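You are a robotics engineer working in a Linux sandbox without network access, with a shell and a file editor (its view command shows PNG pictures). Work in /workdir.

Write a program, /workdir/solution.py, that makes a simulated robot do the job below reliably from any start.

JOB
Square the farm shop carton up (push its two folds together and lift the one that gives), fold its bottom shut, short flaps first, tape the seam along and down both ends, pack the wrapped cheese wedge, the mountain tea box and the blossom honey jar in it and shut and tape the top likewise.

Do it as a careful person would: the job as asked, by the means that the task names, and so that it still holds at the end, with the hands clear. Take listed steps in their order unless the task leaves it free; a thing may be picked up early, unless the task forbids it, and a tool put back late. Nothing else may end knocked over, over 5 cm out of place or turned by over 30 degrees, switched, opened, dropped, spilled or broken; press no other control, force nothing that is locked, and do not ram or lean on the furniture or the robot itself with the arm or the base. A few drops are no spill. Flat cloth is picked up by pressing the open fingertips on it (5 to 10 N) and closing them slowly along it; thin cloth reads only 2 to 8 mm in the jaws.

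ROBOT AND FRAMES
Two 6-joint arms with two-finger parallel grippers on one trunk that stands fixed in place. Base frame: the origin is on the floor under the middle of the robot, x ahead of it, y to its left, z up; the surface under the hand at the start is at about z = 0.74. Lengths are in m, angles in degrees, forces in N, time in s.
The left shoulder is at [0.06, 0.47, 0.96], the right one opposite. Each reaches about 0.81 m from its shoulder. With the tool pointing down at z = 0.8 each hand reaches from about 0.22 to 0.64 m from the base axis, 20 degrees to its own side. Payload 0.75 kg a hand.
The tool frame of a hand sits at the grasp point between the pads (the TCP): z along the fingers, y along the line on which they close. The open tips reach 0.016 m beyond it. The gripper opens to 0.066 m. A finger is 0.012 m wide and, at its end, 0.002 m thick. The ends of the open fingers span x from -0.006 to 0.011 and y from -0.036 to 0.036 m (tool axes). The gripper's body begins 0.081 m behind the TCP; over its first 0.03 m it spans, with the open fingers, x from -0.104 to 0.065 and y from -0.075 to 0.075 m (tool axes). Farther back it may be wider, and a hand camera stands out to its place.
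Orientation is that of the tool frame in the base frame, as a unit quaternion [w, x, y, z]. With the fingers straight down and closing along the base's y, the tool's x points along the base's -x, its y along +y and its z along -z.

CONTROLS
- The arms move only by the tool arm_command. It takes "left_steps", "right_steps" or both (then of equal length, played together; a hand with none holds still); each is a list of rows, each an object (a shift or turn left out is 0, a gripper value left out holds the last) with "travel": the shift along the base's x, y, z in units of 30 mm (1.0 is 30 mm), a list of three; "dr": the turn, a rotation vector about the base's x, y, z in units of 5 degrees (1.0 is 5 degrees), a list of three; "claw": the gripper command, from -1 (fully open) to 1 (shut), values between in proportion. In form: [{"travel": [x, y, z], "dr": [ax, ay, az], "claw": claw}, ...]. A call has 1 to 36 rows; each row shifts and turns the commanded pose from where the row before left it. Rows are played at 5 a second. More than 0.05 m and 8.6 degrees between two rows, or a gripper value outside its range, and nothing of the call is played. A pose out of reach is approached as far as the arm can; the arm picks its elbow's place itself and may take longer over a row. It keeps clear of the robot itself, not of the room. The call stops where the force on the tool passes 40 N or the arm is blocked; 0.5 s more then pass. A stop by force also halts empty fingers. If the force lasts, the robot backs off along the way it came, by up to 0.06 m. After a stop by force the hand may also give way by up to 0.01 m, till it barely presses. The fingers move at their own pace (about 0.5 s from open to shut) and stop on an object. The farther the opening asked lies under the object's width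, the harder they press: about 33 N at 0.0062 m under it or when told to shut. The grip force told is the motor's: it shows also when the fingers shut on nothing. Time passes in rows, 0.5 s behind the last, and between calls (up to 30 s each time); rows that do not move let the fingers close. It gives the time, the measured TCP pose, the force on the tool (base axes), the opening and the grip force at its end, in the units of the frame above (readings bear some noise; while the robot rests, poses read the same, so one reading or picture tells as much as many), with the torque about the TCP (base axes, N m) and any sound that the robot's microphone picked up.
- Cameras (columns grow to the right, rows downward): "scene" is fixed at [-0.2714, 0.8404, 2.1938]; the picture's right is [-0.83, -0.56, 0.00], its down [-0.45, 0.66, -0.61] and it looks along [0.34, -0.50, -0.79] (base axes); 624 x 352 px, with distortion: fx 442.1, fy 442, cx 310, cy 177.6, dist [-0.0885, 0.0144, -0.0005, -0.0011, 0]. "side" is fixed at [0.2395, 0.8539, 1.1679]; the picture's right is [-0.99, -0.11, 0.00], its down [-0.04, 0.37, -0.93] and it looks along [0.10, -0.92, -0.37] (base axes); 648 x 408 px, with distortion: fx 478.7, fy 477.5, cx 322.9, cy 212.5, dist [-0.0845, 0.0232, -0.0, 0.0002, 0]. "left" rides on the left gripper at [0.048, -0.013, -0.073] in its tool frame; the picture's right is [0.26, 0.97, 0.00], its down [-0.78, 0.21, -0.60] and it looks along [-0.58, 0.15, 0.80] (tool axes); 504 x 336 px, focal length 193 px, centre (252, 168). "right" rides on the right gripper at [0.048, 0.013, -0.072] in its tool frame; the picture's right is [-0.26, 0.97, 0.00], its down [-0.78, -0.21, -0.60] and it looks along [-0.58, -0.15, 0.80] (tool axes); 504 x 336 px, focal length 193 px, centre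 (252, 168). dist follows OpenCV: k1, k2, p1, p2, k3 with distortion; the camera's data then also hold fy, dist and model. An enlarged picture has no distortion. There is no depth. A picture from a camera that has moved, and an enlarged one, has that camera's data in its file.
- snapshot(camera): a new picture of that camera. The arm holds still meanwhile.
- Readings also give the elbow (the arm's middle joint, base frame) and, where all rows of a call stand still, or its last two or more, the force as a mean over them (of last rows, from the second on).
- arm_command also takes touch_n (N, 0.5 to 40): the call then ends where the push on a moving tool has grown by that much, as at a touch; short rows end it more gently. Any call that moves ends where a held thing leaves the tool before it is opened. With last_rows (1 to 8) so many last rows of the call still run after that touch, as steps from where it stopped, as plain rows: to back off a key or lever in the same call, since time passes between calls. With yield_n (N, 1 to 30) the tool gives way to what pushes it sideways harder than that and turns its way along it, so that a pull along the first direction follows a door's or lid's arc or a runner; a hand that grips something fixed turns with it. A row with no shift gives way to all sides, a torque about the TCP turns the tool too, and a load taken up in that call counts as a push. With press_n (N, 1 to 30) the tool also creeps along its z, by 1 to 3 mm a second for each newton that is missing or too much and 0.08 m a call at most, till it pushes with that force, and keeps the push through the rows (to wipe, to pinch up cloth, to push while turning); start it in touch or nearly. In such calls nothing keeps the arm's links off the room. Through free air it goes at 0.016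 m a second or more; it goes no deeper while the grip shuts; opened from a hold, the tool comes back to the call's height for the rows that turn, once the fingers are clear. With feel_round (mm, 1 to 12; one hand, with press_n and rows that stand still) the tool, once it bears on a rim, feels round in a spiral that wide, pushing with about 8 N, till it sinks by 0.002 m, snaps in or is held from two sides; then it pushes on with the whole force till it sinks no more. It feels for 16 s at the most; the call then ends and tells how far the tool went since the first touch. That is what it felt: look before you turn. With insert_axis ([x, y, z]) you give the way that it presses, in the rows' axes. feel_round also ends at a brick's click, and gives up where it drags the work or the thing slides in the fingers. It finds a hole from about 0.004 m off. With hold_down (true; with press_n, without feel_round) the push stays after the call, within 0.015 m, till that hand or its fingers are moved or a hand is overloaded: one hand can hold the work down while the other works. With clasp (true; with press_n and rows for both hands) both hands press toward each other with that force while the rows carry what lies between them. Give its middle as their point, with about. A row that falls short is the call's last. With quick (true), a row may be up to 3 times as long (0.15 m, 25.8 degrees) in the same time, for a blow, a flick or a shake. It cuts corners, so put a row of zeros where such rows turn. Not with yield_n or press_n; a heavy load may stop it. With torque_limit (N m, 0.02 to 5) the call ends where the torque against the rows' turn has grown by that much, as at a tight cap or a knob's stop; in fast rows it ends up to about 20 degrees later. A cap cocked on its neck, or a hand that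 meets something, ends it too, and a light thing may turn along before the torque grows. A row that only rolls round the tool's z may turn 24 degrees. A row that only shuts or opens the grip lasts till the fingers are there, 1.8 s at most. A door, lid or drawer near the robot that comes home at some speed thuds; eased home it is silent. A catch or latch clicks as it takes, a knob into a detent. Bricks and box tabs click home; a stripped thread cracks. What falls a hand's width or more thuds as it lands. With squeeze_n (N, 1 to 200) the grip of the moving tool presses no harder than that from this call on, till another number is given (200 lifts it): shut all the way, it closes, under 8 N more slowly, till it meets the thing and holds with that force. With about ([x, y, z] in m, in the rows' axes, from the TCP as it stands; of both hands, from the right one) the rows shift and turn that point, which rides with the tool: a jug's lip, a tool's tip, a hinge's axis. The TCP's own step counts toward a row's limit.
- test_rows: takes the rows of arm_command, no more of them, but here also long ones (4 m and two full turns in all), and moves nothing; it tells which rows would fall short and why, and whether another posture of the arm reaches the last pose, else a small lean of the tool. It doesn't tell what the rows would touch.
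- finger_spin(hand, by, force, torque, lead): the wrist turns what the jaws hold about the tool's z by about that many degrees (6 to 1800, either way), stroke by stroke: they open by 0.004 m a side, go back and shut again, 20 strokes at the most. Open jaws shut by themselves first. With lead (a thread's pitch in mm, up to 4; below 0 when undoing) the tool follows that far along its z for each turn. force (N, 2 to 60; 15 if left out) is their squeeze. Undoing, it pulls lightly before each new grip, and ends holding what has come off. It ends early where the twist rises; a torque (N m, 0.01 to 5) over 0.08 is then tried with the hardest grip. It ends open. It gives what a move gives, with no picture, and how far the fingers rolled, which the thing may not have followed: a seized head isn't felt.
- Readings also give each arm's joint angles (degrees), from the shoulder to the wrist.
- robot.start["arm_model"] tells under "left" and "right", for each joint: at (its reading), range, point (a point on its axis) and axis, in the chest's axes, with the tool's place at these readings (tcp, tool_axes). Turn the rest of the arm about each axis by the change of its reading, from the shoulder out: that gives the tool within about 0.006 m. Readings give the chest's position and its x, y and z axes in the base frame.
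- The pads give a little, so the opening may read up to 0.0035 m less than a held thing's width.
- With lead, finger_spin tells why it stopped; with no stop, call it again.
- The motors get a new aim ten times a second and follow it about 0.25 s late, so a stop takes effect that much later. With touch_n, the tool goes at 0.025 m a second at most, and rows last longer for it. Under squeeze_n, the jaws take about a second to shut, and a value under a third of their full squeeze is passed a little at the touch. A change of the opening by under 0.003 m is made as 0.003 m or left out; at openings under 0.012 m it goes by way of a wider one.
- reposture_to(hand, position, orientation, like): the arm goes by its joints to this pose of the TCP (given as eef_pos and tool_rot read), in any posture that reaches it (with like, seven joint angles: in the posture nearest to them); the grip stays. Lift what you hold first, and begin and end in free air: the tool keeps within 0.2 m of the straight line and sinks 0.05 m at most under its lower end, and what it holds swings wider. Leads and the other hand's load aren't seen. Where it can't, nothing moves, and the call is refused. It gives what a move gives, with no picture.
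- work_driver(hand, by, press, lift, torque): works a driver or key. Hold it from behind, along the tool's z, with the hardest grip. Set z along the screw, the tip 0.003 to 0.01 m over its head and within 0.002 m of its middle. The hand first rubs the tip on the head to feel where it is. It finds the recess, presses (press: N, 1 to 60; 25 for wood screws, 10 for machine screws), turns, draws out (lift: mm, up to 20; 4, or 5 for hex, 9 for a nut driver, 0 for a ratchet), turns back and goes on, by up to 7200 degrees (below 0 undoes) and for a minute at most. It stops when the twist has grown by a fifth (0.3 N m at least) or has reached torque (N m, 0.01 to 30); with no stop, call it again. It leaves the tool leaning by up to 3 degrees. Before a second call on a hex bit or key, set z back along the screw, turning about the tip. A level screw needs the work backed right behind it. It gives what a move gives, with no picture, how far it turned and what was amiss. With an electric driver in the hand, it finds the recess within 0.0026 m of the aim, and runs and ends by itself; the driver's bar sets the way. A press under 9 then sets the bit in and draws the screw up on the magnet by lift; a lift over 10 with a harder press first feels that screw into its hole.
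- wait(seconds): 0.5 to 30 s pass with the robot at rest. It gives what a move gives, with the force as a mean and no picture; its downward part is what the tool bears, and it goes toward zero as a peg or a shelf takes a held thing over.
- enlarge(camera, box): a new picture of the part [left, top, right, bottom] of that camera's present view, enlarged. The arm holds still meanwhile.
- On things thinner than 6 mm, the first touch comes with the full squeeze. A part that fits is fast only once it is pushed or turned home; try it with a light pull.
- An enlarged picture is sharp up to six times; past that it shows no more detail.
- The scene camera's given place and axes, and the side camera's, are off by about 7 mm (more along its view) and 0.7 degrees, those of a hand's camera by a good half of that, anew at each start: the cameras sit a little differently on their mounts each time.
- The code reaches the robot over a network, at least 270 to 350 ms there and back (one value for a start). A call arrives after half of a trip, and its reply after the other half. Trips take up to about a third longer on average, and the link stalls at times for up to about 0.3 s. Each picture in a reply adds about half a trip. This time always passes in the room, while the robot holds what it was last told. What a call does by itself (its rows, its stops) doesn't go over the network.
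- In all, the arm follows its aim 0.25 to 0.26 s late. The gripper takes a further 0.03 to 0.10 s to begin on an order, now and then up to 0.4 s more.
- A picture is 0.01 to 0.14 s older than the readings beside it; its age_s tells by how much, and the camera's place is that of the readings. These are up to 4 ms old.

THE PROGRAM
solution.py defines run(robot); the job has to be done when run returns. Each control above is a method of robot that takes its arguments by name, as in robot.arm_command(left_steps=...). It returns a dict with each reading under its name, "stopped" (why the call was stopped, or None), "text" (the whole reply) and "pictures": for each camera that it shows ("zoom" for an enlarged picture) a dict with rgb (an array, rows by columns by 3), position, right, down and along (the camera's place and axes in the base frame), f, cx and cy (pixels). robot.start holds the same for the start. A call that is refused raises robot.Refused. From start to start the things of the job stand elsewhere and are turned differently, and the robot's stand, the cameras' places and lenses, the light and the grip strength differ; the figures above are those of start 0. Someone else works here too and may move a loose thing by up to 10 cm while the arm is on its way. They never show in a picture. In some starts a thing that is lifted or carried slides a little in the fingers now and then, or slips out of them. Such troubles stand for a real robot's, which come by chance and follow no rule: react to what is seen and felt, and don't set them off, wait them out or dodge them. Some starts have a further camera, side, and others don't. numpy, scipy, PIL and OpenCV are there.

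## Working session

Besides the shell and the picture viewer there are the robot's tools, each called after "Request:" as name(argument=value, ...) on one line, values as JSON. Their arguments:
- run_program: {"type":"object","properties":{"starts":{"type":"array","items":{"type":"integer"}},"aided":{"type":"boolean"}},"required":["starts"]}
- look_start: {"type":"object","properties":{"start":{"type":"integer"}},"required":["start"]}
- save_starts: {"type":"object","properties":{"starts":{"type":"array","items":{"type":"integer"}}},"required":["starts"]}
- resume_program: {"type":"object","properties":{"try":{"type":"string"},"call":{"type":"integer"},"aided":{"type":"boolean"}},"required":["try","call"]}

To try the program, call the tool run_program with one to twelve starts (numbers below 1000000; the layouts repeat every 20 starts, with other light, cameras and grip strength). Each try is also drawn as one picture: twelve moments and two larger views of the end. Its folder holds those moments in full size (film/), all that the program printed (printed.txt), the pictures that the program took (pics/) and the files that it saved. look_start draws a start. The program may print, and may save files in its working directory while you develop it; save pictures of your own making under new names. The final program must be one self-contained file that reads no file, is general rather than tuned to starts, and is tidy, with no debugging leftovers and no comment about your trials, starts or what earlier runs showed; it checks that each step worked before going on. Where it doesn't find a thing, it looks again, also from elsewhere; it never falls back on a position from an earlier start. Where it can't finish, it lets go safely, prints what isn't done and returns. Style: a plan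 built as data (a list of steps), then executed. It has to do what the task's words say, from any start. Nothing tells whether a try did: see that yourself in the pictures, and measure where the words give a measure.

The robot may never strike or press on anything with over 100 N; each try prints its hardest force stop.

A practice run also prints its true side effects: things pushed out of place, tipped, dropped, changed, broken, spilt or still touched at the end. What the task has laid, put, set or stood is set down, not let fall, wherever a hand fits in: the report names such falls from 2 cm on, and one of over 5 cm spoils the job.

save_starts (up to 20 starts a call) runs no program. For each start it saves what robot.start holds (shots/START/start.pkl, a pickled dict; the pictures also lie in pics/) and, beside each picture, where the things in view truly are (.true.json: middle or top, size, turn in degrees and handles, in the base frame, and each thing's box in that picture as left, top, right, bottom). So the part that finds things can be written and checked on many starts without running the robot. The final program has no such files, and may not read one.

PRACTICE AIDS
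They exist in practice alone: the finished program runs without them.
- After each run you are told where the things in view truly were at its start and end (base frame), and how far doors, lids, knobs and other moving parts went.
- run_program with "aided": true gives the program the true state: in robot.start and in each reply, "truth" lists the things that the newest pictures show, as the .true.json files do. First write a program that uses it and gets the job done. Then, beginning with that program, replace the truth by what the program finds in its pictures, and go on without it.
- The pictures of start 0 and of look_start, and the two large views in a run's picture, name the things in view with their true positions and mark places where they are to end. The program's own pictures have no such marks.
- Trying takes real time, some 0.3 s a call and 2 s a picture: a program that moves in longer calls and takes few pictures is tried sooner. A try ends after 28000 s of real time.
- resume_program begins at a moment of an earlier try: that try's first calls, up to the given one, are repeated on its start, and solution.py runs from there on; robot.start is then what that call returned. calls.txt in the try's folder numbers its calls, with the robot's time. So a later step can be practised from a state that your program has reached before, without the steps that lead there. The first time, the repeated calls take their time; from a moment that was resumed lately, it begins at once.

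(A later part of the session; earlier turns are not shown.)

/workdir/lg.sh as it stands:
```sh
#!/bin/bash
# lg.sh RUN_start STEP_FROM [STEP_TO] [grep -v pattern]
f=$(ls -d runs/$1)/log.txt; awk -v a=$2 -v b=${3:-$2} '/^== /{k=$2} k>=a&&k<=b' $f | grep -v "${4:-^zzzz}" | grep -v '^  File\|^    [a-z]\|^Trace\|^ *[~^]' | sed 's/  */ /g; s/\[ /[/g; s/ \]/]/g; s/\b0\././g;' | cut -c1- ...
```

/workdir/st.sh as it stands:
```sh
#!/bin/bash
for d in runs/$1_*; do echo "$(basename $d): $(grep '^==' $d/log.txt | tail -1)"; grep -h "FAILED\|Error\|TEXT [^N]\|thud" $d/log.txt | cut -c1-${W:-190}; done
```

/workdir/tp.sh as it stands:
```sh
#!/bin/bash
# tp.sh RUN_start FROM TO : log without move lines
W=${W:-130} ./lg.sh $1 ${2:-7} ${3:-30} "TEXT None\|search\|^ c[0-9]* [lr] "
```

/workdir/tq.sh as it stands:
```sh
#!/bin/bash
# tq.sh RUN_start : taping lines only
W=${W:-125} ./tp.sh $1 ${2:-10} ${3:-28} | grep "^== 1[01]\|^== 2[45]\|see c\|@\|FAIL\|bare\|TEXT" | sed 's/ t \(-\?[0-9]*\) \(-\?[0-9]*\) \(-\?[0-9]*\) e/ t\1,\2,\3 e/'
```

Request:
run_program(starts=[18,19,33,35,24,27,30,31], aided=true)

```text
start 18: the program ran to its end; ended at 2091 s after 957 calls; force stops 0; side effects: none; picture: runs/097_start18/film.png
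truly, at the start (base frame, m): farm shop carton middle [0.365, -0.149, 0.742], turned -106.0 degrees; wrapped cheese wedge middle [0.385, 0.266, 0.76], turned -126.0 degrees; farm shop carton inside top [0.322, -0.137, 0.818], turned -106.0 degrees; mountain tea box middle [0.421, 0.042, 0.76], turned -153.0 degrees; blossom honey jar middle [0.274, 0.079, 0.771], turned 117.0 degrees; farm shop carton left wall middle [0.375, -0.115, 0.748], turned to 2.0 degrees (shut 90.0, open 0.0); farm shop carton left top flap middle [0.457, -0.138, 0.748], turned to 0.0 degrees (shut 90.0, open 0.0); farm shop carton front top flap middle [0.451, -0.173, 0.742], turned to 0.0 degrees (shut 90.0, open 0.0); farm shop carton back wall middle [0.324, -0.293, 0.751], turned to 178.0 degrees (shut 90.0, open 0.0); farm shop carton left bottom flap middle [0.293, -0.092, 0.748], turned to 0.0 degrees (shut 90.0, open 0.0); farm shop carton front bottom flap middle [0.28, -0.125, 0.742], turned to 0.0 degrees (shut 90.0, open 0.0); farm shop carton back top flap middle [0.41, -0.317, 0.751], turned to 0.0 degrees (shut 90.0, open 0.0); farm shop carton back bottom flap middle [0.239, -0.269, 0.751], turned to 0.0 degrees (shut 90.0, open 0.0); farm shop carton right wall middle [0.315, -0.327, 0.744], turned to 2.0 degrees (shut 90.0, open 0.0); farm shop carton right top flap middle [0.396, -0.35, 0.744], turned to -0.0 degrees (shut 90.0, open 0.0); farm shop carton right bottom flap middle [0.233, -0.304, 0.744], turned to -0.0 degrees (shut 90.0, open 0.0)
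truly, at the end (base frame, m): farm shop carton middle [0.341, -0.068, 0.792], turned 160.0 degrees; wrapped cheese wedge middle [0.422, -0.023, 0.767], turned -107.0 degrees; farm shop carton inside top [0.367, 0.004, 0.748], turned 160.0 degrees; mountain tea box middle [0.305, 0.025, 0.767], turned 71.0 degrees; blossom honey jar middle [0.366, -0.001, 0.775], turned 97.0 degrees; red tape gun middle [0.494, -0.528, 0.769], turned 13.0 degrees; farm shop carton front top flap middle [0.354, -0.032, 0.843], turned to 90.2 degrees (shut 90.0, open 0.0)
truly, parts that move: farm shop carton left wall turns from 90 (shut) to 0 (open) degrees: 2 at the start, 2 to 135 on the way, 92.4 at the end; farm shop carton left top flap turns from 90 (shut) to 0 (open) degrees: 0 at the start, 0 to 132 on the way, 90 at the end; farm shop carton front top flap turns from 90 (shut) to 0 (open) degrees: 0 at the start, -64.8 to 90.3 on the way, 90.2 at the end; farm shop carton back wall turns from 90 (shut) to 0 (open) degrees: 178 at the start, 45 to 178 on the way, 87.6 at the end; farm shop carton left bottom flap turns from 90 (shut) to 0 (open) degrees: 0 at the start, 0 to 156.9 on the way, 89.7 at the end; farm shop carton front bottom flap turns from 90 (shut) to 0 (open) degrees: 0 at the start, -1.6 to 90.4 on the way, 90 at the end; farm shop carton back top flap turns from 90 (shut) to 0 (open) degrees: 0 at the start, -68.6 to 90.3 on the way, 90.3 at the end; farm shop carton back bottom flap turns from 90 (shut) to 0 (open) degrees: 0 at the start, 0 to 90.5 on the way, 90 at the end
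Could not tape the bottom's seam and near end: the tape would not stick.
The carton is packed and taped.
calls 957

start 19: the program ran to its end; ended at 889 s after 363 calls; force stops 0; side effects: none; picture: runs/097_start19/film.png
truly, at the start (base frame, m): farm shop carton middle [0.375, -0.125, 0.742], turned -90.0 degrees; wrapped cheese wedge middle [0.48, 0.161, 0.76], turned -16.0 degrees; farm shop carton inside top [0.33, -0.125, 0.818], turned -90.0 degrees; mountain tea box middle [0.572, 0.04, 0.76], turned -99.0 degrees; blossom honey jar middle [0.405, 0.04, 0.771], turned 22.0 degrees; farm shop carton back wall middle [0.375, -0.275, 0.751], turned to 178.0 degrees (shut 90.0, open 0.0); farm shop carton back bottom flap middle [0.286, -0.275, 0.751], turned to 0.0 degrees (shut 90.0, open 0.0); farm shop carton back top flap middle [0.464, -0.275, 0.751], turned to 0.0 degrees (shut 90.0, open 0.0); farm shop carton left wall middle [0.375, -0.09, 0.748], turned to 2.0 degrees (shut 90.0, open 0.0); farm shop carton front bottom flap middle [0.286, -0.125, 0.742], turned to 0.0 degrees (shut 90.0, open 0.0); farm shop carton front top flap middle [0.464, -0.125, 0.742], turned to 0.0 degrees (shut 90.0, open 0.0); farm shop carton left bottom flap middle [0.29, -0.09, 0.748], turned to 0.0 degrees (shut 90.0, open 0.0); farm shop carton left top flap middle [0.46, -0.09, 0.748], turned to 0.0 degrees (shut 90.0, open 0.0); red tape gun middle [0.394, -0.536, 0.769], turned 10.0 degrees; leaflet middle [0.729, -0.2, 0.873], turned -90.0 degrees
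truly, at the end (base frame, m): farm shop carton middle [0.344, -0.067, 0.866], turned -20.0 degrees; wrapped cheese wedge middle [0.577, 0.269, 0.76], turned 0.0 degrees; farm shop carton inside top [0.371, 0.005, 0.911], turned -20.0 degrees; mountain tea box middle [0.578, 0.18, 0.76], turned 1.0 degrees; blossom honey jar middle [0.249, 0.227, 0.771], turned 24.0 degrees; farm shop carton back bottom flap middle [0.379, 0.043, 0.917], turned to 90.5 degrees (shut 90.0, open 0.0); farm shop carton left bottom flap middle [0.299, 0.032, 0.91], turned to 95.1 degrees (shut 90.0, open 0.0); farm shop carton front bottom flap middle [0.357, -0.031, 0.917], turned to 90.4 degrees (shut 90.0, open 0.0); farm shop carton back wall middle [0.392, 0.079, 0.866], turned to 88.3 degrees (shut 90.0, open 0.0); farm shop carton right bottom flap middle [0.437, -0.02, 0.911], turned to 93.5 degrees (shut 90.0, open 0.0); farm shop carton left wall middle [0.263, 0.044, 0.866], turned to 91.7 degrees (shut 90.0, open 0.0); farm shop carton right wall middle [0.474, -0.032, 0.866], turned to 91.7 degrees (shut 90.0, open 0.0); farm shop carton back top flap middle [0.392, 0.078, 0.778], turned to 1.5 degrees (shut 90.0, open 0.0); farm shop carton left top flap middle [0.263, 0.044, 0.782], turned to 0.0 degrees (shut 90.0, open 0.0); farm shop carton front top flap middle [0.344, -0.067, 0.778], turned to -0.2 degrees (shut 90.0, open 0.0); red tape gun middle [0.253, -0.36, 0.767], turned 71.0 degrees
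truly, parts that move: farm shop carton back wall turns from 90 (shut) to 0 (open) degrees: 178 at the start, 45 to 178 on the way, 88.3 at the end; farm shop carton back bottom flap turns from 90 (shut) to 0 (open) degrees: 0 at the start, 0 to 90.5 on the way, 90.5 at the end; farm shop carton back top flap turns from 90 (shut) to 0 (open) degrees: 0 at the start, -1.4 to 1.6 on the way, 1.5 at the end; farm shop carton left wall turns from 90 (shut) to 0 (open) degrees: 2 at the start, 2 to 135 on the way, 91.7 at the end; farm shop carton front bottom flap turns from 90 (shut) to 0 (open) degrees: 0 at the start, -1.3 to 90.5 on the way, 90.4 at the end; farm shop carton front top flap turns from 90 (shut) to 0 (open) degrees: 0 at the start, -0.3 to 2.8 on the way, -0.2 at the end; farm shop carton left bottom flap turns from 90 (shut) to 0 (open) degrees: 0 at the start, 0 to 155.5 on the way, 95.1 at the end; farm shop carton left top flap turns from 90 (shut) to 0 (open) degrees: 0 at the start, 0 to 0 on the way, 0 at the end
Could not put the tape gun back: an arm was stopped on its way.
Could not check the tape gun's place: not found: the tape gun.
Could not check the tape gun's place: not found: the tape gun.
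Could not check the tape gun's place: not found: the tape gun.
Not done: check the tape gun's place; check the bottom's tape; turn the carton upright; spread the top's long flaps; pack the cheese wedge; pack the tea box; pack the honey jar; fold the top's short flaps; have the carton at the work place; fold the top's long flaps; take the tape gun; tape the top's far end; tape the top's seam and near end; put the tape gun back; check the tape gun's place; check the top's tape.
calls 363

start 33: the program ran to its end; ended at 1248 s after 519 calls; force stops 0; side effects: parcel gun is still touched; picture: runs/097_start33/film.png
truly, at the start (base frame, m): farm shop carton middle [0.289, -0.163, 0.742], turned -102.0 degrees; wrapped cheese wedge middle [0.319, 0.043, 0.76], turned -30.0 degrees; farm shop carton inside top [0.245, -0.154, 0.818], turned -102.0 degrees; mountain tea box middle [0.492, -0.062, 0.76], turned 52.0 degrees; blossom honey jar middle [0.393, 0.209, 0.771], turned -17.0 degrees; farm shop carton front top flap middle [0.376, -0.181, 0.742], turned to 0.0 degrees (shut 90.0, open 0.0); farm shop carton left top flap middle [0.379, -0.146, 0.748], turned to 0.0 degrees (shut 90.0, open 0.0); farm shop carton back top flap middle [0.345, -0.328, 0.751], turned to 0.0 degrees (shut 90.0, open 0.0); farm shop carton left wall middle [0.296, -0.129, 0.748], turned to 2.0 degrees (shut 90.0, open 0.0); farm shop carton back wall middle [0.258, -0.31, 0.751], turned to 178.0 degrees (shut 90.0, open 0.0); farm shop carton right top flap middle [0.334, -0.362, 0.744], turned to -0.0 degrees (shut 90.0, open 0.0); farm shop carton right wall middle [0.251, -0.345, 0.744], turned to 2.0 degrees (shut 90.0, open 0.0); farm shop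 carton left bottom flap middle [0.212, -0.112, 0.748], turned to 0.0 degrees (shut 90.0, open 0.0); farm shop carton front bottom flap middle [0.202, -0.145, 0.742], turned to 0.0 degrees (shut 90.0, open 0.0); farm shop carton back bottom flap middle [0.171, -0.292, 0.751], turned to 0.0 degrees (shut 90.0, open 0.0); leaflet middle [0.684, -0.249, 0.873], turned -87.0 degrees
truly, at the end (base frame, m): farm shop carton middle [0.314, -0.054, 0.866], turned -12.0 degrees; wrapped cheese wedge middle [0.573, 0.267, 0.76], turned 0.0 degrees; farm shop carton inside top [0.33, 0.021, 0.911], turned -12.0 degrees; mountain tea box middle [0.574, 0.176, 0.76], turned 0.0 degrees; blossom honey jar middle [0.247, 0.226, 0.771], turned -18.0 degrees; farm shop carton back bottom flap middle [0.333, 0.06, 0.917], turned to 90.5 degrees (shut 90.0, open 0.0); farm shop carton left bottom flap middle [0.256, 0.039, 0.91], turned to 95.1 degrees (shut 90.0, open 0.0); farm shop carton front bottom flap middle [0.322, -0.016, 0.917], turned to 90.3 degrees (shut 90.0, open 0.0); farm shop carton right bottom flap middle [0.399, 0.005, 0.911], turned to 93.1 degrees (shut 90.0, open 0.0); farm shop carton back wall middle [0.341, 0.098, 0.866], turned to 88.1 degrees (shut 90.0, open 0.0); farm shop carton left wall middle [0.218, 0.045, 0.866], turned to 91.9 degrees (shut 90.0, open 0.0); farm shop carton right wall middle [0.437, -0.001, 0.866], turned to 91.9 degrees (shut 90.0, open 0.0); farm shop carton back top flap middle [0.341, 0.097, 0.778], turned to 0.3 degrees (shut 90.0, open 0.0); farm shop carton front top flap middle [0.314, -0.053, 0.778], turned to 0.9 degrees (shut 90.0, open 0.0); farm shop carton left top flap middle [0.218, 0.045, 0.782], turned to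 -0.0 degrees (shut 90.0, open 0.0); farm shop carton right top flap middle [0.437, -0.001, 0.782], turned to 0.0 degrees (shut 90.0, open 0.0)
truly, parts that move: farm shop carton front top flap turns from 90 (shut) to 0 (open) degrees: 0 at the start, -0.2 to 2.7 on the way, 0.9 at the end; farm shop carton left top flap turns from 90 (shut) to 0 (open) degrees: 0 at the start, 0 to 0 on the way, -0 at the end; farm shop carton back top flap turns from 90 (shut) to 0 (open) degrees: 0 at the start, -1.1 to 2.3 on the way, 0.3 at the end; farm shop carton left wall turns from 90 (shut) to 0 (open) degrees: 2 at the start, 2 to 135 on the way, 91.9 at the end; farm shop carton back wall turns from 90 (shut) to 0 (open) degrees: 178 at the start, 45 to 178 on the way, 88.1 at the end; farm shop carton right top flap turns from 90 (shut) to 0 (open) degrees: -0 at the start, -0 to -0 on the way, 0 at the end; farm shop carton right wall turns from 90 (shut) to 0 (open) degrees: 2 at the start, 2 to 135 on the way, 91.9 at the end; farm shop carton left bottom flap turns from 90 (shut) to 0 (open) degrees: 0 at the start, 0 to 156.2 on the way, 95.1 at the end
Could not set the goods aside: an arm was stopped on its way.
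Could not tape the bottom's seam and near end: the tape would not stick.
Could not tape the bottom's far end: an arm was stopped on its way.
Could not take the tape gun: not found: the tape gun.
Could not take the tape gun: not found: the tape gun.
Could not take the tape gun: not found: the tape gun.
Not done: take the tape gun; tape the bottom's far end; tape the bottom's seam and near end; put the tape gun back; check the tape gun's place; check the bottom's tape; turn the carton upright; spread the top's long flaps; pack the cheese wedge; pack the tea box; pack the honey jar; fold the top's short flaps; have the carton at the work place; fold the top's long flaps; take the tape gun; tape the top's far end; tape the top's seam and near end; put the tape gun back; check the tape gun's place; check the top's tape.
calls 519

start 35: the program ran to its end; ended at 1363 s after 532 calls; force stops 3, the hardest at 40 N; side effects: parcel gun is still touched; picture: runs/097_start35/film.png
truly, at the start (base frame, m): farm shop carton middle [0.424, -0.263, 0.742], turned -123.0 degrees; wrapped cheese wedge middle [0.303, 0.194, 0.76], turned 165.0 degrees; farm shop carton inside top [0.386, -0.239, 0.818], turned -123.0 degrees; mountain tea box middle [0.509, 0.028, 0.76], turned -99.0 degrees; blossom honey jar middle [0.375, 0.018, 0.771], turned 24.0 degrees; farm shop carton left bottom flap middle [0.372, -0.187, 0.748], turned to 0.0 degrees (shut 90.0, open 0.0); farm shop carton front bottom flap middle [0.349, -0.215, 0.742], turned to 0.0 degrees (shut 90.0, open 0.0); farm shop carton left wall middle [0.443, -0.234, 0.748], turned to 2.0 degrees (shut 90.0, open 0.0); farm shop carton back bottom flap middle [0.268, -0.34, 0.751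], turned to 0.0 degrees (shut 90.0, open 0.0); farm shop carton back wall middle [0.342, -0.389, 0.751], turned to 178.0 degrees (shut 90.0, open 0.0); farm shop carton right bottom flap middle [0.252, -0.372, 0.744], turned to -0.0 degrees (shut 90.0, open 0.0); farm shop carton left top flap middle [0.514, -0.28, 0.748], turned to 0.0 degrees (shut 90.0, open 0.0); farm shop carton right wall middle [0.323, -0.418, 0.744], turned to 2.0 degrees (shut 90.0, open 0.0); farm shop carton front top flap middle [0.498, -0.312, 0.742], turned to 0.0 degrees (shut 90.0, open 0.0); farm shop carton back top flap middle [0.416, -0.437, 0.751], turned to 0.0 degrees (shut 90.0, open 0.0); farm shop carton right top flap middle [0.394, -0.465, 0.744], turned to -0.0 degrees (shut 90.0, open 0.0)
truly, at the end (base frame, m): farm shop carton middle [0.352, -0.088, 0.792], turned 164.0 degrees; wrapped cheese wedge middle [0.431, -0.032, 0.767], turned -103.0 degrees; mountain tea box middle [0.306, 0.003, 0.767], turned -104.0 degrees; blossom honey jar middle [0.375, -0.012, 0.775], turned 10.0 degrees; red tape gun middle [0.424, -0.577, 0.769], turned 8.0 degrees; leaflet middle [0.717, -0.374, 0.873], turned -94.0 degrees
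truly, parts that move: farm shop carton left bottom flap turns from 90 (shut) to 0 (open) degrees: 0 at the start, 0 to 154.6 on the way, 89.7 at the end; farm shop carton front bottom flap turns from 90 (shut) to 0 (open) degrees: 0 at the start, -0.5 to 90.5 on the way, 90 at the end; farm shop carton left wall turns from 90 (shut) to 0 (open) degrees: 2 at the start, 2 to 135 on the way, 92.4 at the end; farm shop carton back bottom flap turns from 90 (shut) to 0 (open) degrees: 0 at the start, 0 to 90.5 on the way, 90 at the end; farm shop carton back wall turns from 90 (shut) to 0 (open) degrees: 178 at the start, 45 to 178 on the way, 87.6 at the end; farm shop carton right bottom flap turns from 90 (shut) to 0 (open) degrees: -0 at the start, -0 to 154.1 on the way, 89.7 at the end; farm shop carton left top flap turns from 90 (shut) to 0 (open) degrees: 0 at the start, 0 to 131.9 on the way, 89.7 at the end; farm shop carton right wall turns from 90 (shut) to 0 (open) degrees: 2 at the start, 2 to 135 on the way, 92.4 at the end
Could not tape the top's far end: the tape gun is not in the hand as it should be.
Could not clear the hands and look again: an arm was stopped on its way.
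Could not clear the hands and look again: an arm was stopped on its way.
Could not clear the hands and look again: an arm was stopped on its way.
Not done: tape the top's far end; tape the top's seam and near end; put the tape gun back; check the tape gun's place; check the top's tape.
calls 532

start 24: the program ran to its end; ended at 1640 s after 656 calls; force stops 0; side effects: none; picture: runs/097_start24/film.png
truly, at the start (base frame, m): farm shop carton middle [0.299, -0.181, 0.742], turned -84.0 degrees; wrapped cheese wedge middle [0.395, 0.15, 0.76], turned 57.0 degrees; farm shop carton inside top [0.254, -0.186, 0.818], turned -84.0 degrees; mountain tea box middle [0.557, -0.071, 0.76], turned -159.0 degrees; blossom honey jar middle [0.281, 0.179, 0.771], turned -70.0 degrees; farm shop carton back wall middle [0.316, -0.33, 0.751], turned to 178.0 degrees (shut 90.0, open 0.0); farm shop carton back top flap middle [0.404, -0.32, 0.751], turned to 0.0 degrees (shut 90.0, open 0.0); farm shop carton left top flap middle [0.379, -0.137, 0.748], turned to 0.0 degrees (shut 90.0, open 0.0); farm shop carton front top flap middle [0.387, -0.171, 0.742], turned to 0.0 degrees (shut 90.0, open 0.0); farm shop carton back bottom flap middle [0.227, -0.34, 0.751], turned to 0.0 degrees (shut 90.0, open 0.0); farm shop carton left wall middle [0.295, -0.146, 0.748], turned to 2.0 degrees (shut 90.0, open 0.0); farm shop carton front bottom flap middle [0.21, -0.191, 0.742], turned to 0.0 degrees (shut 90.0, open 0.0); farm shop carton left bottom flap middle [0.21, -0.156, 0.748], turned to 0.0 degrees (shut 90.0, open 0.0); leaflet middle [0.664, -0.371, 0.873], turned -91.0 degrees
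truly, at the end (base frame, m): farm shop carton middle [0.364, -0.071, 0.792], turned 167.0 degrees; wrapped cheese wedge middle [0.437, -0.022, 0.767], turned -99.0 degrees; farm shop carton inside top [0.381, 0.004, 0.748], turned 167.0 degrees; mountain tea box middle [0.31, 0.017, 0.767], turned 80.0 degrees; blossom honey jar middle [0.38, -0.001, 0.775], turned -53.0 degrees; red tape gun middle [0.434, -0.665, 0.769], turned -1.0 degrees; leaflet middle [0.664, -0.371, 0.873], turned -91.0 degrees; farm shop carton back wall middle [0.404, 0.077, 0.792], turned to 87.9 degrees (shut 90.0, open 0.0); farm shop carton back top flap middle [0.396, 0.04, 0.843], turned to 90.3 degrees (shut 90.0, open 0.0)
truly, parts that move: farm shop carton back wall turns from 90 (shut) to 0 (open) degrees: 178 at the start, 45 to 178 on the way, 87.9 at the end; farm shop carton back top flap turns from 90 (shut) to 0 (open) degrees: 0 at the start, -66.5 to 90.3 on the way, 90.3 at the end; farm shop carton left top flap turns from 90 (shut) to 0 (open) degrees: 0 at the start, 0 to 132 on the way, 90 at the end; farm shop carton front top flap turns from 90 (shut) to 0 (open) degrees: 0 at the start, -63.5 to 90.3 on the way, 90.3 at the end; farm shop carton back bottom flap turns from 90 (shut) to 0 (open) degrees: 0 at the start, 0 to 90.5 on the way, 90 at the end; farm shop carton left wall turns from 90 (shut) to 0 (open) degrees: 2 at the start, 2 to 135 on the way, 92.1 at the end; farm shop carton front bottom flap turns from 90 (shut) to 0 (open) degrees: 0 at the start, -0.4 to 90.4 on the way, 90 at the end; farm shop carton left bottom flap turns from 90 (shut) to 0 (open) degrees: 0 at the start, 0 to 157.6 on the way, 89.7 at the end
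The carton is packed and taped.
calls 656

start 27: the program ran to its end; ended at 1474 s after 608 calls; force stops 0; side effects: none; picture: runs/097_start27/film.png
truly, at the start (base frame, m): farm shop carton middle [0.375, -0.125, 0.742], turned -90.0 degrees; wrapped cheese wedge middle [0.433, 0.128, 0.76], turned 156.0 degrees; farm shop carton inside top [0.33, -0.125, 0.818], turned -90.0 degrees; mountain tea box middle [0.33, 0.269, 0.76], turned 179.0 degrees; blossom honey jar middle [0.332, 0.026, 0.771], turned 93.0 degrees; farm shop carton back wall middle [0.375, -0.275, 0.751], turned to 178.0 degrees (shut 90.0, open 0.0); farm shop carton left wall middle [0.375, -0.09, 0.748], turned to 2.0 degrees (shut 90.0, open 0.0); farm shop carton back bottom flap middle [0.286, -0.275, 0.751], turned to 0.0 degrees (shut 90.0, open 0.0); farm shop carton back top flap middle [0.464, -0.275, 0.751], turned to 0.0 degrees (shut 90.0, open 0.0); farm shop carton front bottom flap middle [0.286, -0.125, 0.742], turned to 0.0 degrees (shut 90.0, open 0.0); farm shop carton front top flap middle [0.464, -0.125, 0.742], turned to 0.0 degrees (shut 90.0, open 0.0); farm shop carton left bottom flap middle [0.29, -0.09, 0.748], turned to 0.0 degrees (shut 90.0, open 0.0); farm shop carton left top flap middle [0.46, -0.09, 0.748], turned to 0.0 degrees (shut 90.0, open 0.0); leaflet middle [0.729, -0.2, 0.873], turned -90.0 degrees; red tape gun middle [0.394, -0.536, 0.769], turned 10.0 degrees
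truly, at the end (base frame, m): farm shop carton middle [0.335, -0.069, 0.792], turned 160.0 degrees; wrapped cheese wedge middle [0.423, -0.025, 0.767], turned -106.0 degrees; farm shop carton inside top [0.361, 0.003, 0.748], turned 160.0 degrees; mountain tea box middle [0.302, 0.023, 0.767], turned 71.0 degrees; blossom honey jar middle [0.36, -0.004, 0.775], turned 70.0 degrees; red tape gun middle [0.403, -0.542, 0.769], turned 9.0 degrees; farm shop carton front top flap middle [0.348, -0.033, 0.843], turned to 90.3 degrees (shut 90.0, open 0.0)
truly, parts that move: farm shop carton back wall turns from 90 (shut) to 0 (open) degrees: 178 at the start, 45 to 178 on the way, 87.6 at the end; farm shop carton left wall turns from 90 (shut) to 0 (open) degrees: 2 at the start, 2 to 135 on the way, 92.4 at the end; farm shop carton back bottom flap turns from 90 (shut) to 0 (open) degrees: 0 at the start, 0 to 90.4 on the way, 90 at the end; farm shop carton back top flap turns from 90 (shut) to 0 (open) degrees: 0 at the start, -68.2 to 90.3 on the way, 90.3 at the end; farm shop carton front bottom flap turns from 90 (shut) to 0 (open) degrees: 0 at the start, -1.5 to 90.4 on the way, 90 at the end; farm shop carton front top flap turns from 90 (shut) to 0 (open) degrees: 0 at the start, -61 to 90.3 on the way, 90.3 at the end; farm shop carton left bottom flap turns from 90 (shut) to 0 (open) degrees: 0 at the start, 0 to 155.3 on the way, 89.7 at the end; farm shop carton left top flap turns from 90 (shut) to 0 (open) degrees: 0 at the start, 0 to 132 on the way, 90 at the end
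The carton is packed and taped.
calls 608

start 30: the program ran to its end; ended at 1460 s after 593 calls; force stops 0; side effects: none; picture: runs/097_start30/film.png
truly, at the start (base frame, m): farm shop carton middle [0.375, -0.125, 0.742], turned -90.0 degrees; wrapped cheese wedge middle [0.377, 0.276, 0.76], turned -153.0 degrees; farm shop carton inside top [0.33, -0.125, 0.818], turned -90.0 degrees; mountain tea box middle [0.527, 0.107, 0.76], turned -171.0 degrees; blossom honey jar middle [0.384, 0.109, 0.771], turned -175.0 degrees; farm shop carton left wall middle [0.375, -0.09, 0.748], turned to 2.0 degrees (shut 90.0, open 0.0); farm shop carton front top flap middle [0.464, -0.125, 0.742], turned to 0.0 degrees (shut 90.0, open 0.0); farm shop carton left top flap middle [0.46, -0.09, 0.748], turned to 0.0 degrees (shut 90.0, open 0.0); farm shop carton back wall middle [0.375, -0.275, 0.751], turned to 178.0 degrees (shut 90.0, open 0.0); farm shop carton front bottom flap middle [0.286, -0.125, 0.742], turned to 0.0 degrees (shut 90.0, open 0.0); farm shop carton left bottom flap middle [0.29, -0.09, 0.748], turned to 0.0 degrees (shut 90.0, open 0.0); farm shop carton back top flap middle [0.464, -0.275, 0.751], turned to 0.0 degrees (shut 90.0, open 0.0); farm shop carton back bottom flap middle [0.286, -0.275, 0.751], turned to 0.0 degrees (shut 90.0, open 0.0); farm shop carton right wall middle [0.375, -0.31, 0.744], turned to 2.0 degrees (shut 90.0, open 0.0); farm shop carton right top flap middle [0.46, -0.31, 0.744], turned to -0.0 degrees (shut 90.0, open 0.0); farm shop carton right bottom flap middle [0.29, -0.31, 0.744], turned to -0.0 degrees (shut 90.0, open 0.0)
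truly, at the end (base frame, m): farm shop carton middle [0.344, -0.069, 0.792], turned 159.0 degrees; wrapped cheese wedge middle [0.437, -0.031, 0.767], turned -107.0 degrees; farm shop carton inside top [0.372, 0.002, 0.748], turned 159.0 degrees; mountain tea box middle [0.308, 0.025, 0.767], turned 70.0 degrees; blossom honey jar middle [0.369, -0.002, 0.775], turned 161.0 degrees; red tape gun middle [0.394, -0.539, 0.769], turned 9.0 degrees; farm shop carton back top flap middle [0.392, 0.036, 0.843], turned to 90.3 degrees (shut 90.0, open 0.0); farm shop carton right top flap middle [0.306, 0.027, 0.839], turned to 90.0 degrees (shut 90.0, open 0.0)
truly, parts that move: farm shop carton left wall turns from 90 (shut) to 0 (open) degrees: 2 at the start, 2 to 135 on the way, 92.3 at the end; farm shop carton front top flap turns from 90 (shut) to 0 (open) degrees: 0 at the start, -63.2 to 90.3 on the way, 90.3 at the end; farm shop carton left top flap turns from 90 (shut) to 0 (open) degrees: 0 at the start, 0 to 131.9 on the way, 90 at the end; farm shop carton back wall turns from 90 (shut) to 0 (open) degrees: 178 at the start, 45 to 178 on the way, 87.7 at the end; farm shop carton front bottom flap turns from 90 (shut) to 0 (open) degrees: 0 at the start, -1.2 to 90.5 on the way, 90 at the end; farm shop carton left bottom flap turns from 90 (shut) to 0 (open) degrees: 0 at the start, 0 to 155.8 on the way, 89.7 at the end; farm shop carton back top flap turns from 90 (shut) to 0 (open) degrees: 0 at the start, -65.6 to 90.3 on the way, 90.3 at the end; farm shop carton back bottom flap turns from 90 (shut) to 0 (open) degrees: 0 at the start, 0 to 90.5 on the way, 90 at the end
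The carton is packed and taped.
calls 593

start 31: the program ran to its end; ended at 1641 s after 692 calls; force stops 0; side effects: none; picture: runs/097_start31/film.png
truly, at the start (base frame, m): farm shop carton middle [0.333, -0.182, 0.742], turned -89.0 degrees; wrapped cheese wedge middle [0.319, 0.059, 0.76], turned 24.0 degrees; farm shop carton inside top [0.288, -0.182, 0.818], turned -89.0 degrees; mountain tea box middle [0.519, 0.161, 0.76], turned -149.0 degrees; blossom honey jar middle [0.445, 0.037, 0.771], turned 46.0 degrees; farm shop carton back top flap middle [0.423, -0.331, 0.751], turned to 0.0 degrees (shut 90.0, open 0.0); farm shop carton back wall middle [0.334, -0.332, 0.751], turned to 178.0 degrees (shut 90.0, open 0.0); farm shop carton front top flap middle [0.422, -0.181, 0.742], turned to 0.0 degrees (shut 90.0, open 0.0); farm shop carton left top flap middle [0.417, -0.146, 0.748], turned to 0.0 degrees (shut 90.0, open 0.0); farm shop carton left wall middle [0.332, -0.147, 0.748], turned to 2.0 degrees (shut 90.0, open 0.0); farm shop carton back bottom flap middle [0.245, -0.333, 0.751], turned to 0.0 degrees (shut 90.0, open 0.0); farm shop carton front bottom flap middle [0.244, -0.183, 0.742], turned to 0.0 degrees (shut 90.0, open 0.0); farm shop carton left bottom flap middle [0.247, -0.147, 0.748], turned to 0.0 degrees (shut 90.0, open 0.0); leaflet middle [0.749, -0.212, 0.873], turned -107.0 degrees; red tape gun middle [0.574, -0.607, 0.769], turned 18.0 degrees
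truly, at the end (base frame, m): farm shop carton middle [0.36, -0.075, 0.792], turned 165.0 degrees; wrapped cheese wedge middle [0.436, -0.023, 0.767], turned -103.0 degrees; farm shop carton inside top [0.38, -0.001, 0.748], turned 165.0 degrees; mountain tea box middle [0.318, 0.015, 0.767], turned 78.0 degrees; blossom honey jar middle [0.381, -0.005, 0.775], turned 29.0 degrees; farm shop carton front top flap middle [0.37, -0.038, 0.843], turned to 90.2 degrees (shut 90.0, open 0.0)
truly, parts that move: farm shop carton back top flap turns from 90 (shut) to 0 (open) degrees: 0 at the start, -68.5 to 90.4 on the way, 90.3 at the end; farm shop carton back wall turns from 90 (shut) to 0 (open) degrees: 178 at the start, 45 to 178 on the way, 87.7 at the end; farm shop carton front top flap turns from 90 (shut) to 0 (open) degrees: 0 at the start, -62.7 to 90.3 on the way, 90.2 at the end; farm shop carton left top flap turns from 90 (shut) to 0 (open) degrees: 0 at the start, 0 to 132 on the way, 90 at the end; farm shop carton left wall turns from 90 (shut) to 0 (open) degrees: 2 at the start, 2 to 135 on the way, 92.3 at the end; farm shop carton back bottom flap turns from 90 (shut) to 0 (open) degrees: 0 at the start, 0 to 90.5 on the way, 90 at the end; farm shop carton front bottom flap turns from 90 (shut) to 0 (open) degrees: 0 at the start, -0.9 to 90.4 on the way, 90 at the end; farm shop carton left bottom flap turns from 90 (shut) to 0 (open) degrees: 0 at the start, 0 to 157.9 on the way, 89.7 at the end
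The carton is packed and taped.
calls 692
```

```bash
cd /workdir; W=170 ./st.sh 097; echo; W=135 ./lg.sh 097_start19 11 13 | awk '/== 12/{p=1} p' | head -24
```

```text
097_start18: == 28 check the top's tape (call 944)
....   FAILED c484 the tape would not stick ['tape_near_end:1967', 'tape_wall:1871', 'trials:1865']
097_start19: == 13 check the tape gun's place (call 348)
   c310 TEXT stopped in row 7 (right hand): the held thing left the tool; the commanded pose is now the measured one {'heard': 'thud'}
   FAILED c310 an arm was stopped on its way ['return_gun:1736', 'travel:414', '_logged_move:2114']
   FAILED c326 not found: the tape gun ['check_gun:1747', 'find:884']
   FAILED c341 not found: the tape gun ['check_gun:1747', 'find:884']
   FAILED c356 not found: the tape gun ['check_gun:1747', 'find:884']
097_start24: == 28 check the top's tape (call 643)
097_start27: == 28 check the top's tape (call 595)
097_start30: == 28 check the top's tape (call 580)
097_start31: == 28 check the top's tape (call 679)
097_start33: == 9 take the tape gun (call 503)
   c57 TEXT stopped in row 6 (left hand): the held thing left the tool; the commanded pose is now the measured one {}
   FAILED c57 an arm was stopped on its way ['make_room:1214', 'set_aside:1205', 'lift_good:1134']
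......   FAILED c389 the tape would not stick ['tape_near_end:1967', 'tape_wall:1871', 'trials:1865']
   c431 TEXT stopped in row 9 (right hand): the held thing left the tool; the commanded pose is now the measured one {'heard': 'thud'}
   FAILED c431 an arm was stopped on its way ['tape_far_end:1927', 'travel:414', '_logged_move:2114']
   FAILED c456 not found: the tape gun ['take_gun:1671', 'find:884']
   FAILED c488 not found: the tape gun ['take_gun:1671', 'find:884']
   FAILED c512 not found: the tape gun ['take_gun:1671', 'find:884']
097_start35: == 24 tape the top's far end (call 460)
.....   FAILED c509 the tape gun is not in the hand as it should be ['tape_far_end:1940', 'tape_seam:1910', 'trim_aim:1791']
   c518 TEXT stopped in row 8 (right hand): the force on the tool passed its limit at 40 N (the readings are from after the stop); the commanded pose is now the measured 
   c525 TEXT stopped in row 8 (right hand): the force on the tool passed its limit at 40 N (the readings are from after the stop); the commanded pose is now the measured 
   c532 TEXT stopped in row 8 (right hand): the force on the tool passed its limit at 40 N (the readings are from after the stop); the commanded pose is now the measured 

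== 12 put the tape gun back (call 305)
 c307 r [.37 -.449 1.1] e [.4 .7 .2] [.3 .7 .2] F [10 1 -1] M [.3 -.2 -.] w .0218 q [1 -8 91 8 96 -84]
 c309 r [.367 -.451 1.099] e [-3.4 -1.1 -1.1] [-.3 .4 .1] F [1 0 -7] M [-. . .] w .0218 q [2 -9 93 7 95 167]
 c310 TEXT stopped in row 7 (right hand): the held thing left the tool; the commanded pose is now the measured one {'heard': 'thud'}
 c310 r [.398 -.511 1.037] e [. . .] [. . .] F [2 0 1] M [.1 .1 .] w .0 q [-9 -3 98 7 83 162]
 FAILED c310 an arm was stopped on its way ['return_gun:1736', 'travel:414', '_logged_move:2114']
 c314 l [.302 .42 1.169] e [2.2 .3 -1.2] [-.1 .7 -.1] F [-4 2 -6] w .066 q [-12 -17 87 4 112 1]
 c314 r [.4 -.51 1.149] e [1.3 .8 2.2] [. -.5 -.1] F [-8 1 -6] w .066 q [-9 -1 74 7 104 162]
 c315 l [.301 .42 1.06] e [.6 .4 .] [-.1 .2 .4] F [7 -1 4] w .066 q [-12 -22 112 4 91 1]
 c315 r [.3 -.419 1.064] e [.5 1.2 3.9] [. 1.4 -.1] F [4 0 3] w .066 q [9 -20 110 8 90 4]
 c316 l [.333 .128 1.156] e [2.6 -1.6 -.] [-.1 .1 -.6] F [-6 6 -6] w .066 q [-48 8 63 -5 95 15]
 c316 r [.33 -.19 1.155] e [.7 -.6 -.4] [-1.2 .2 .3] F [-8 -5 -7] w .066 q [39 -1 74 18 92 -16]
 TRUE c318 [.368 .006 .866] hd -19.9 Zz -1.00 th 92 bbf=90 fbf=90 lbf=95 rbf=94
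 carton [.367 -.001 -20.198 88.329 84.638 80.573 85.91 79.3] support [.88]
== 13 check the tape gun's place (call 318)
 c319 r [.272 -.455 1.078] e [-1.5 .3 2.1] [.5 .5 -.2] F [6 2 4] w .066 q [14 -30 115 -5 91 19]
 search c320 tape gun None true ([.271, -.359, .767], 73.0, 175)
 c321 r [.281 -.559 1.074] e [1.1 .1 -.1] [.7 .3 -.] F [-5 1 -5] w .066 q [-7 -23 113 -14 91 0]
 search c322 tape gun None true ([.271, -.36, .767], 73.0, 176)
 c323 r [.416 -.484 1.076] e [2.4 1.3 .1] [.2 .1 .2] F [-4 0 -1] w .066 q [3 -4 92 -5 85 9]
 search c324 tape gun None true ([.27, -.36, .767], 73.0, 176)
 c325 r [.334 -.386 1.098] e [1.4 .7 2.2] [.2 -.1 .3] F [7 1 2] w .066 q [11 -8 92 13 102 15]
 search c326 tape gun None true ([.268, -.36, .767], 73.0, 175)
 FAILED c326 not found: the tape gun ['check_gun:1747', 'find:884']
```

```bash
cd /workdir; ./tq.sh 097_start19 10 11 | cut -c1-122 | grep "see\|S$\|==" | head -30;  ./tq.sh 097_start19 11 11 | cut -c1-122 | tail -12
```

```text
== 10 tape the bottom's far end (call 176)
 see c181 -0 -0 7 -2 3 1 34/53 88 c0.8 | 147 28 23 p71 ax -4 1 | @142 28 26 p71 ax -5 0 C -2 8 0
 see c189 1 -0 5 -8 1 10 44/80 71 c0.8 | 126 -10 -44 p76 ax 1 10 | @125 -10 -43 p76 ax 2 10 C -2 8 0
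 see c200 1 -0 5 -9 1 10 51/73 66 c0.8 | 128 -3 -18 p76 ax 2 9 | @124 -4 -17 p76 ax 3 9 C -2 8 0
 see c205 2 -0 7 -11 2 6 46/74 48 c0.8 | 139 8 -23 p71 ax 2 8 | @135 8 -22 p72 ax 1 7 C -5 8 0
 see c210 4 -0 6 -8 2 1 52/54 54 c0.7 | 91 13 10 p71 ax 1 -3 | @89 13 12 p72 ax 1 -4 C -5 8 0
 see c221 5 -0 7 -7 2 1 45/59 54 c0.7 | 102 4 12 p72 ax -0 -13 | @101 6 15 p72 ax -2 -14 C -5 8 0
.. see c230 6 -0 7 -7 2 1 49/60 53 c0.8 | 79 -1 11 p71 ax 1 -11 | @77 -1 13 p71 ax 1 -12 C -5 8 0
.c301 -125 0 -48 f3 t0,5,0 e -1 -1 -11 M0.5 @-132 3 -60 p48 ax 17 9 C -5 9 0 S
```

```bash
cd /workdir; ls; wc -l src/*.py; ./st.sh 097 2>/dev/null | tail -30
```

```text
build.py
cal1.py
cal2.py
clr.py
dev.py
dry.py
dry2.py
grid.py
kp.py
lg.sh
log.txt
lst.py
lst2.py
mk.py
mos.py
pics
plot.py
reach.py
runs
shots
solution.py
src
st.sh
start0
sub.py
t1.py
t10.py
t11.py
t12.py
t13.py
t14.py
t15.py
t16.py
t17.py
t18.py
t19.py
t2.py
t20.py
t21.py
t22.py
t23.py
t24.py
t25.py
t26.py
t27.py
t28.py
t29.py
t3.py
t30.py
t31.py
t32.py
t33.py
t34.py
t35.py
t36.py
t37.py
t38.py
t39.py
t4.py
t40.py
t41.py
t42.py
t5.py
t50.py
t51.py
t52.py
t53.py
t54.py
t55.py
t56.py
t57.py
t6.py
t7.py
t8.py
t9.py
tl.sh
tp.sh
tq.sh
v
vd.py
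x
   213 src/a_geom.py
   219 src/b_arms.py
   382 src/c_vision.py
   152 src/d1_find.py
   248 src/d2_goods.py
   238 src/d3_carton.py
   186 src/d4_flaps.py
   367 src/d5_tape.py
    85 src/e_plan.py
   134 src/z_dev.py
  2224 total
097_start18: == 28 check the top's tape (call 944)
....   FAILED c484 the tape would not stick ['tape_near_end:1967', 'tape_wall:1871', 'trials:1865']
097_start19: == 13 check the tape gun's place (call 348)
   c310 TEXT stopped in row 7 (right hand): the held thing left the tool; the commanded pose is now the measured one {'heard': 'thud'}
   FAILED c310 an arm was stopped on its way ['return_gun:1736', 'travel:414', '_logged_move:2114']
   FAILED c326 not found: the tape gun ['check_gun:1747', 'find:884']
   FAILED c341 not found: the tape gun ['check_gun:1747', 'find:884']
   FAILED c356 not found: the tape gun ['check_gun:1747', 'find:884']
097_start24: == 28 check the top's tape (call 643)
097_start27: == 28 check the top's tape (call 595)
097_start30: == 28 check the top's tape (call 580)
097_start31: == 28 check the top's tape (call 679)
097_start33: == 9 take the tape gun (call 503)
   c57 TEXT stopped in row 6 (left hand): the held thing left the tool; the commanded pose is now the measured one {}
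   FAILED c57 an arm was stopped on its way ['make_room:1214', 'set_aside:1205', 'lift_good:1134']
......   FAILED c389 the tape would not stick ['tape_near_end:1967', 'tape_wall:1871', 'trials:1865']
   c431 TEXT stopped in row 9 (right hand): the held thing left the tool; the commanded pose is now the measured one {'heard': 'thud'}
   FAILED c431 an arm was stopped on its way ['tape_far_end:1927', 'travel:414', '_logged_move:2114']
   FAILED c456 not found: the tape gun ['take_gun:1671', 'find:884']
   FAILED c488 not found: the tape gun ['take_gun:1671', 'find:884']
   FAILED c512 not found: the tape gun ['take_gun:1671', 'find:884']
097_start35: == 24 tape the top's far end (call 460)
.....   FAILED c509 the tape gun is not in the hand as it should be ['tape_far_end:1940', 'tape_seam:1910', 'trim_aim:1791']
   c518 TEXT stopped in row 8 (right hand): the force on the tool passed its limit at 40 N (the readings are from after the stop); the commanded pose is now the measured one {}
   c525 TEXT stopped in row 8 (right hand): the force on the tool passed its limit at 40 N (the readings are from after the stop); the commanded pose is now the measured one {}
   c532 TEXT stopped in row 8 (right hand): the force on the tool passed its limit at 40 N (the readings are from after the stop); the commanded pose is now the measured one {}
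```

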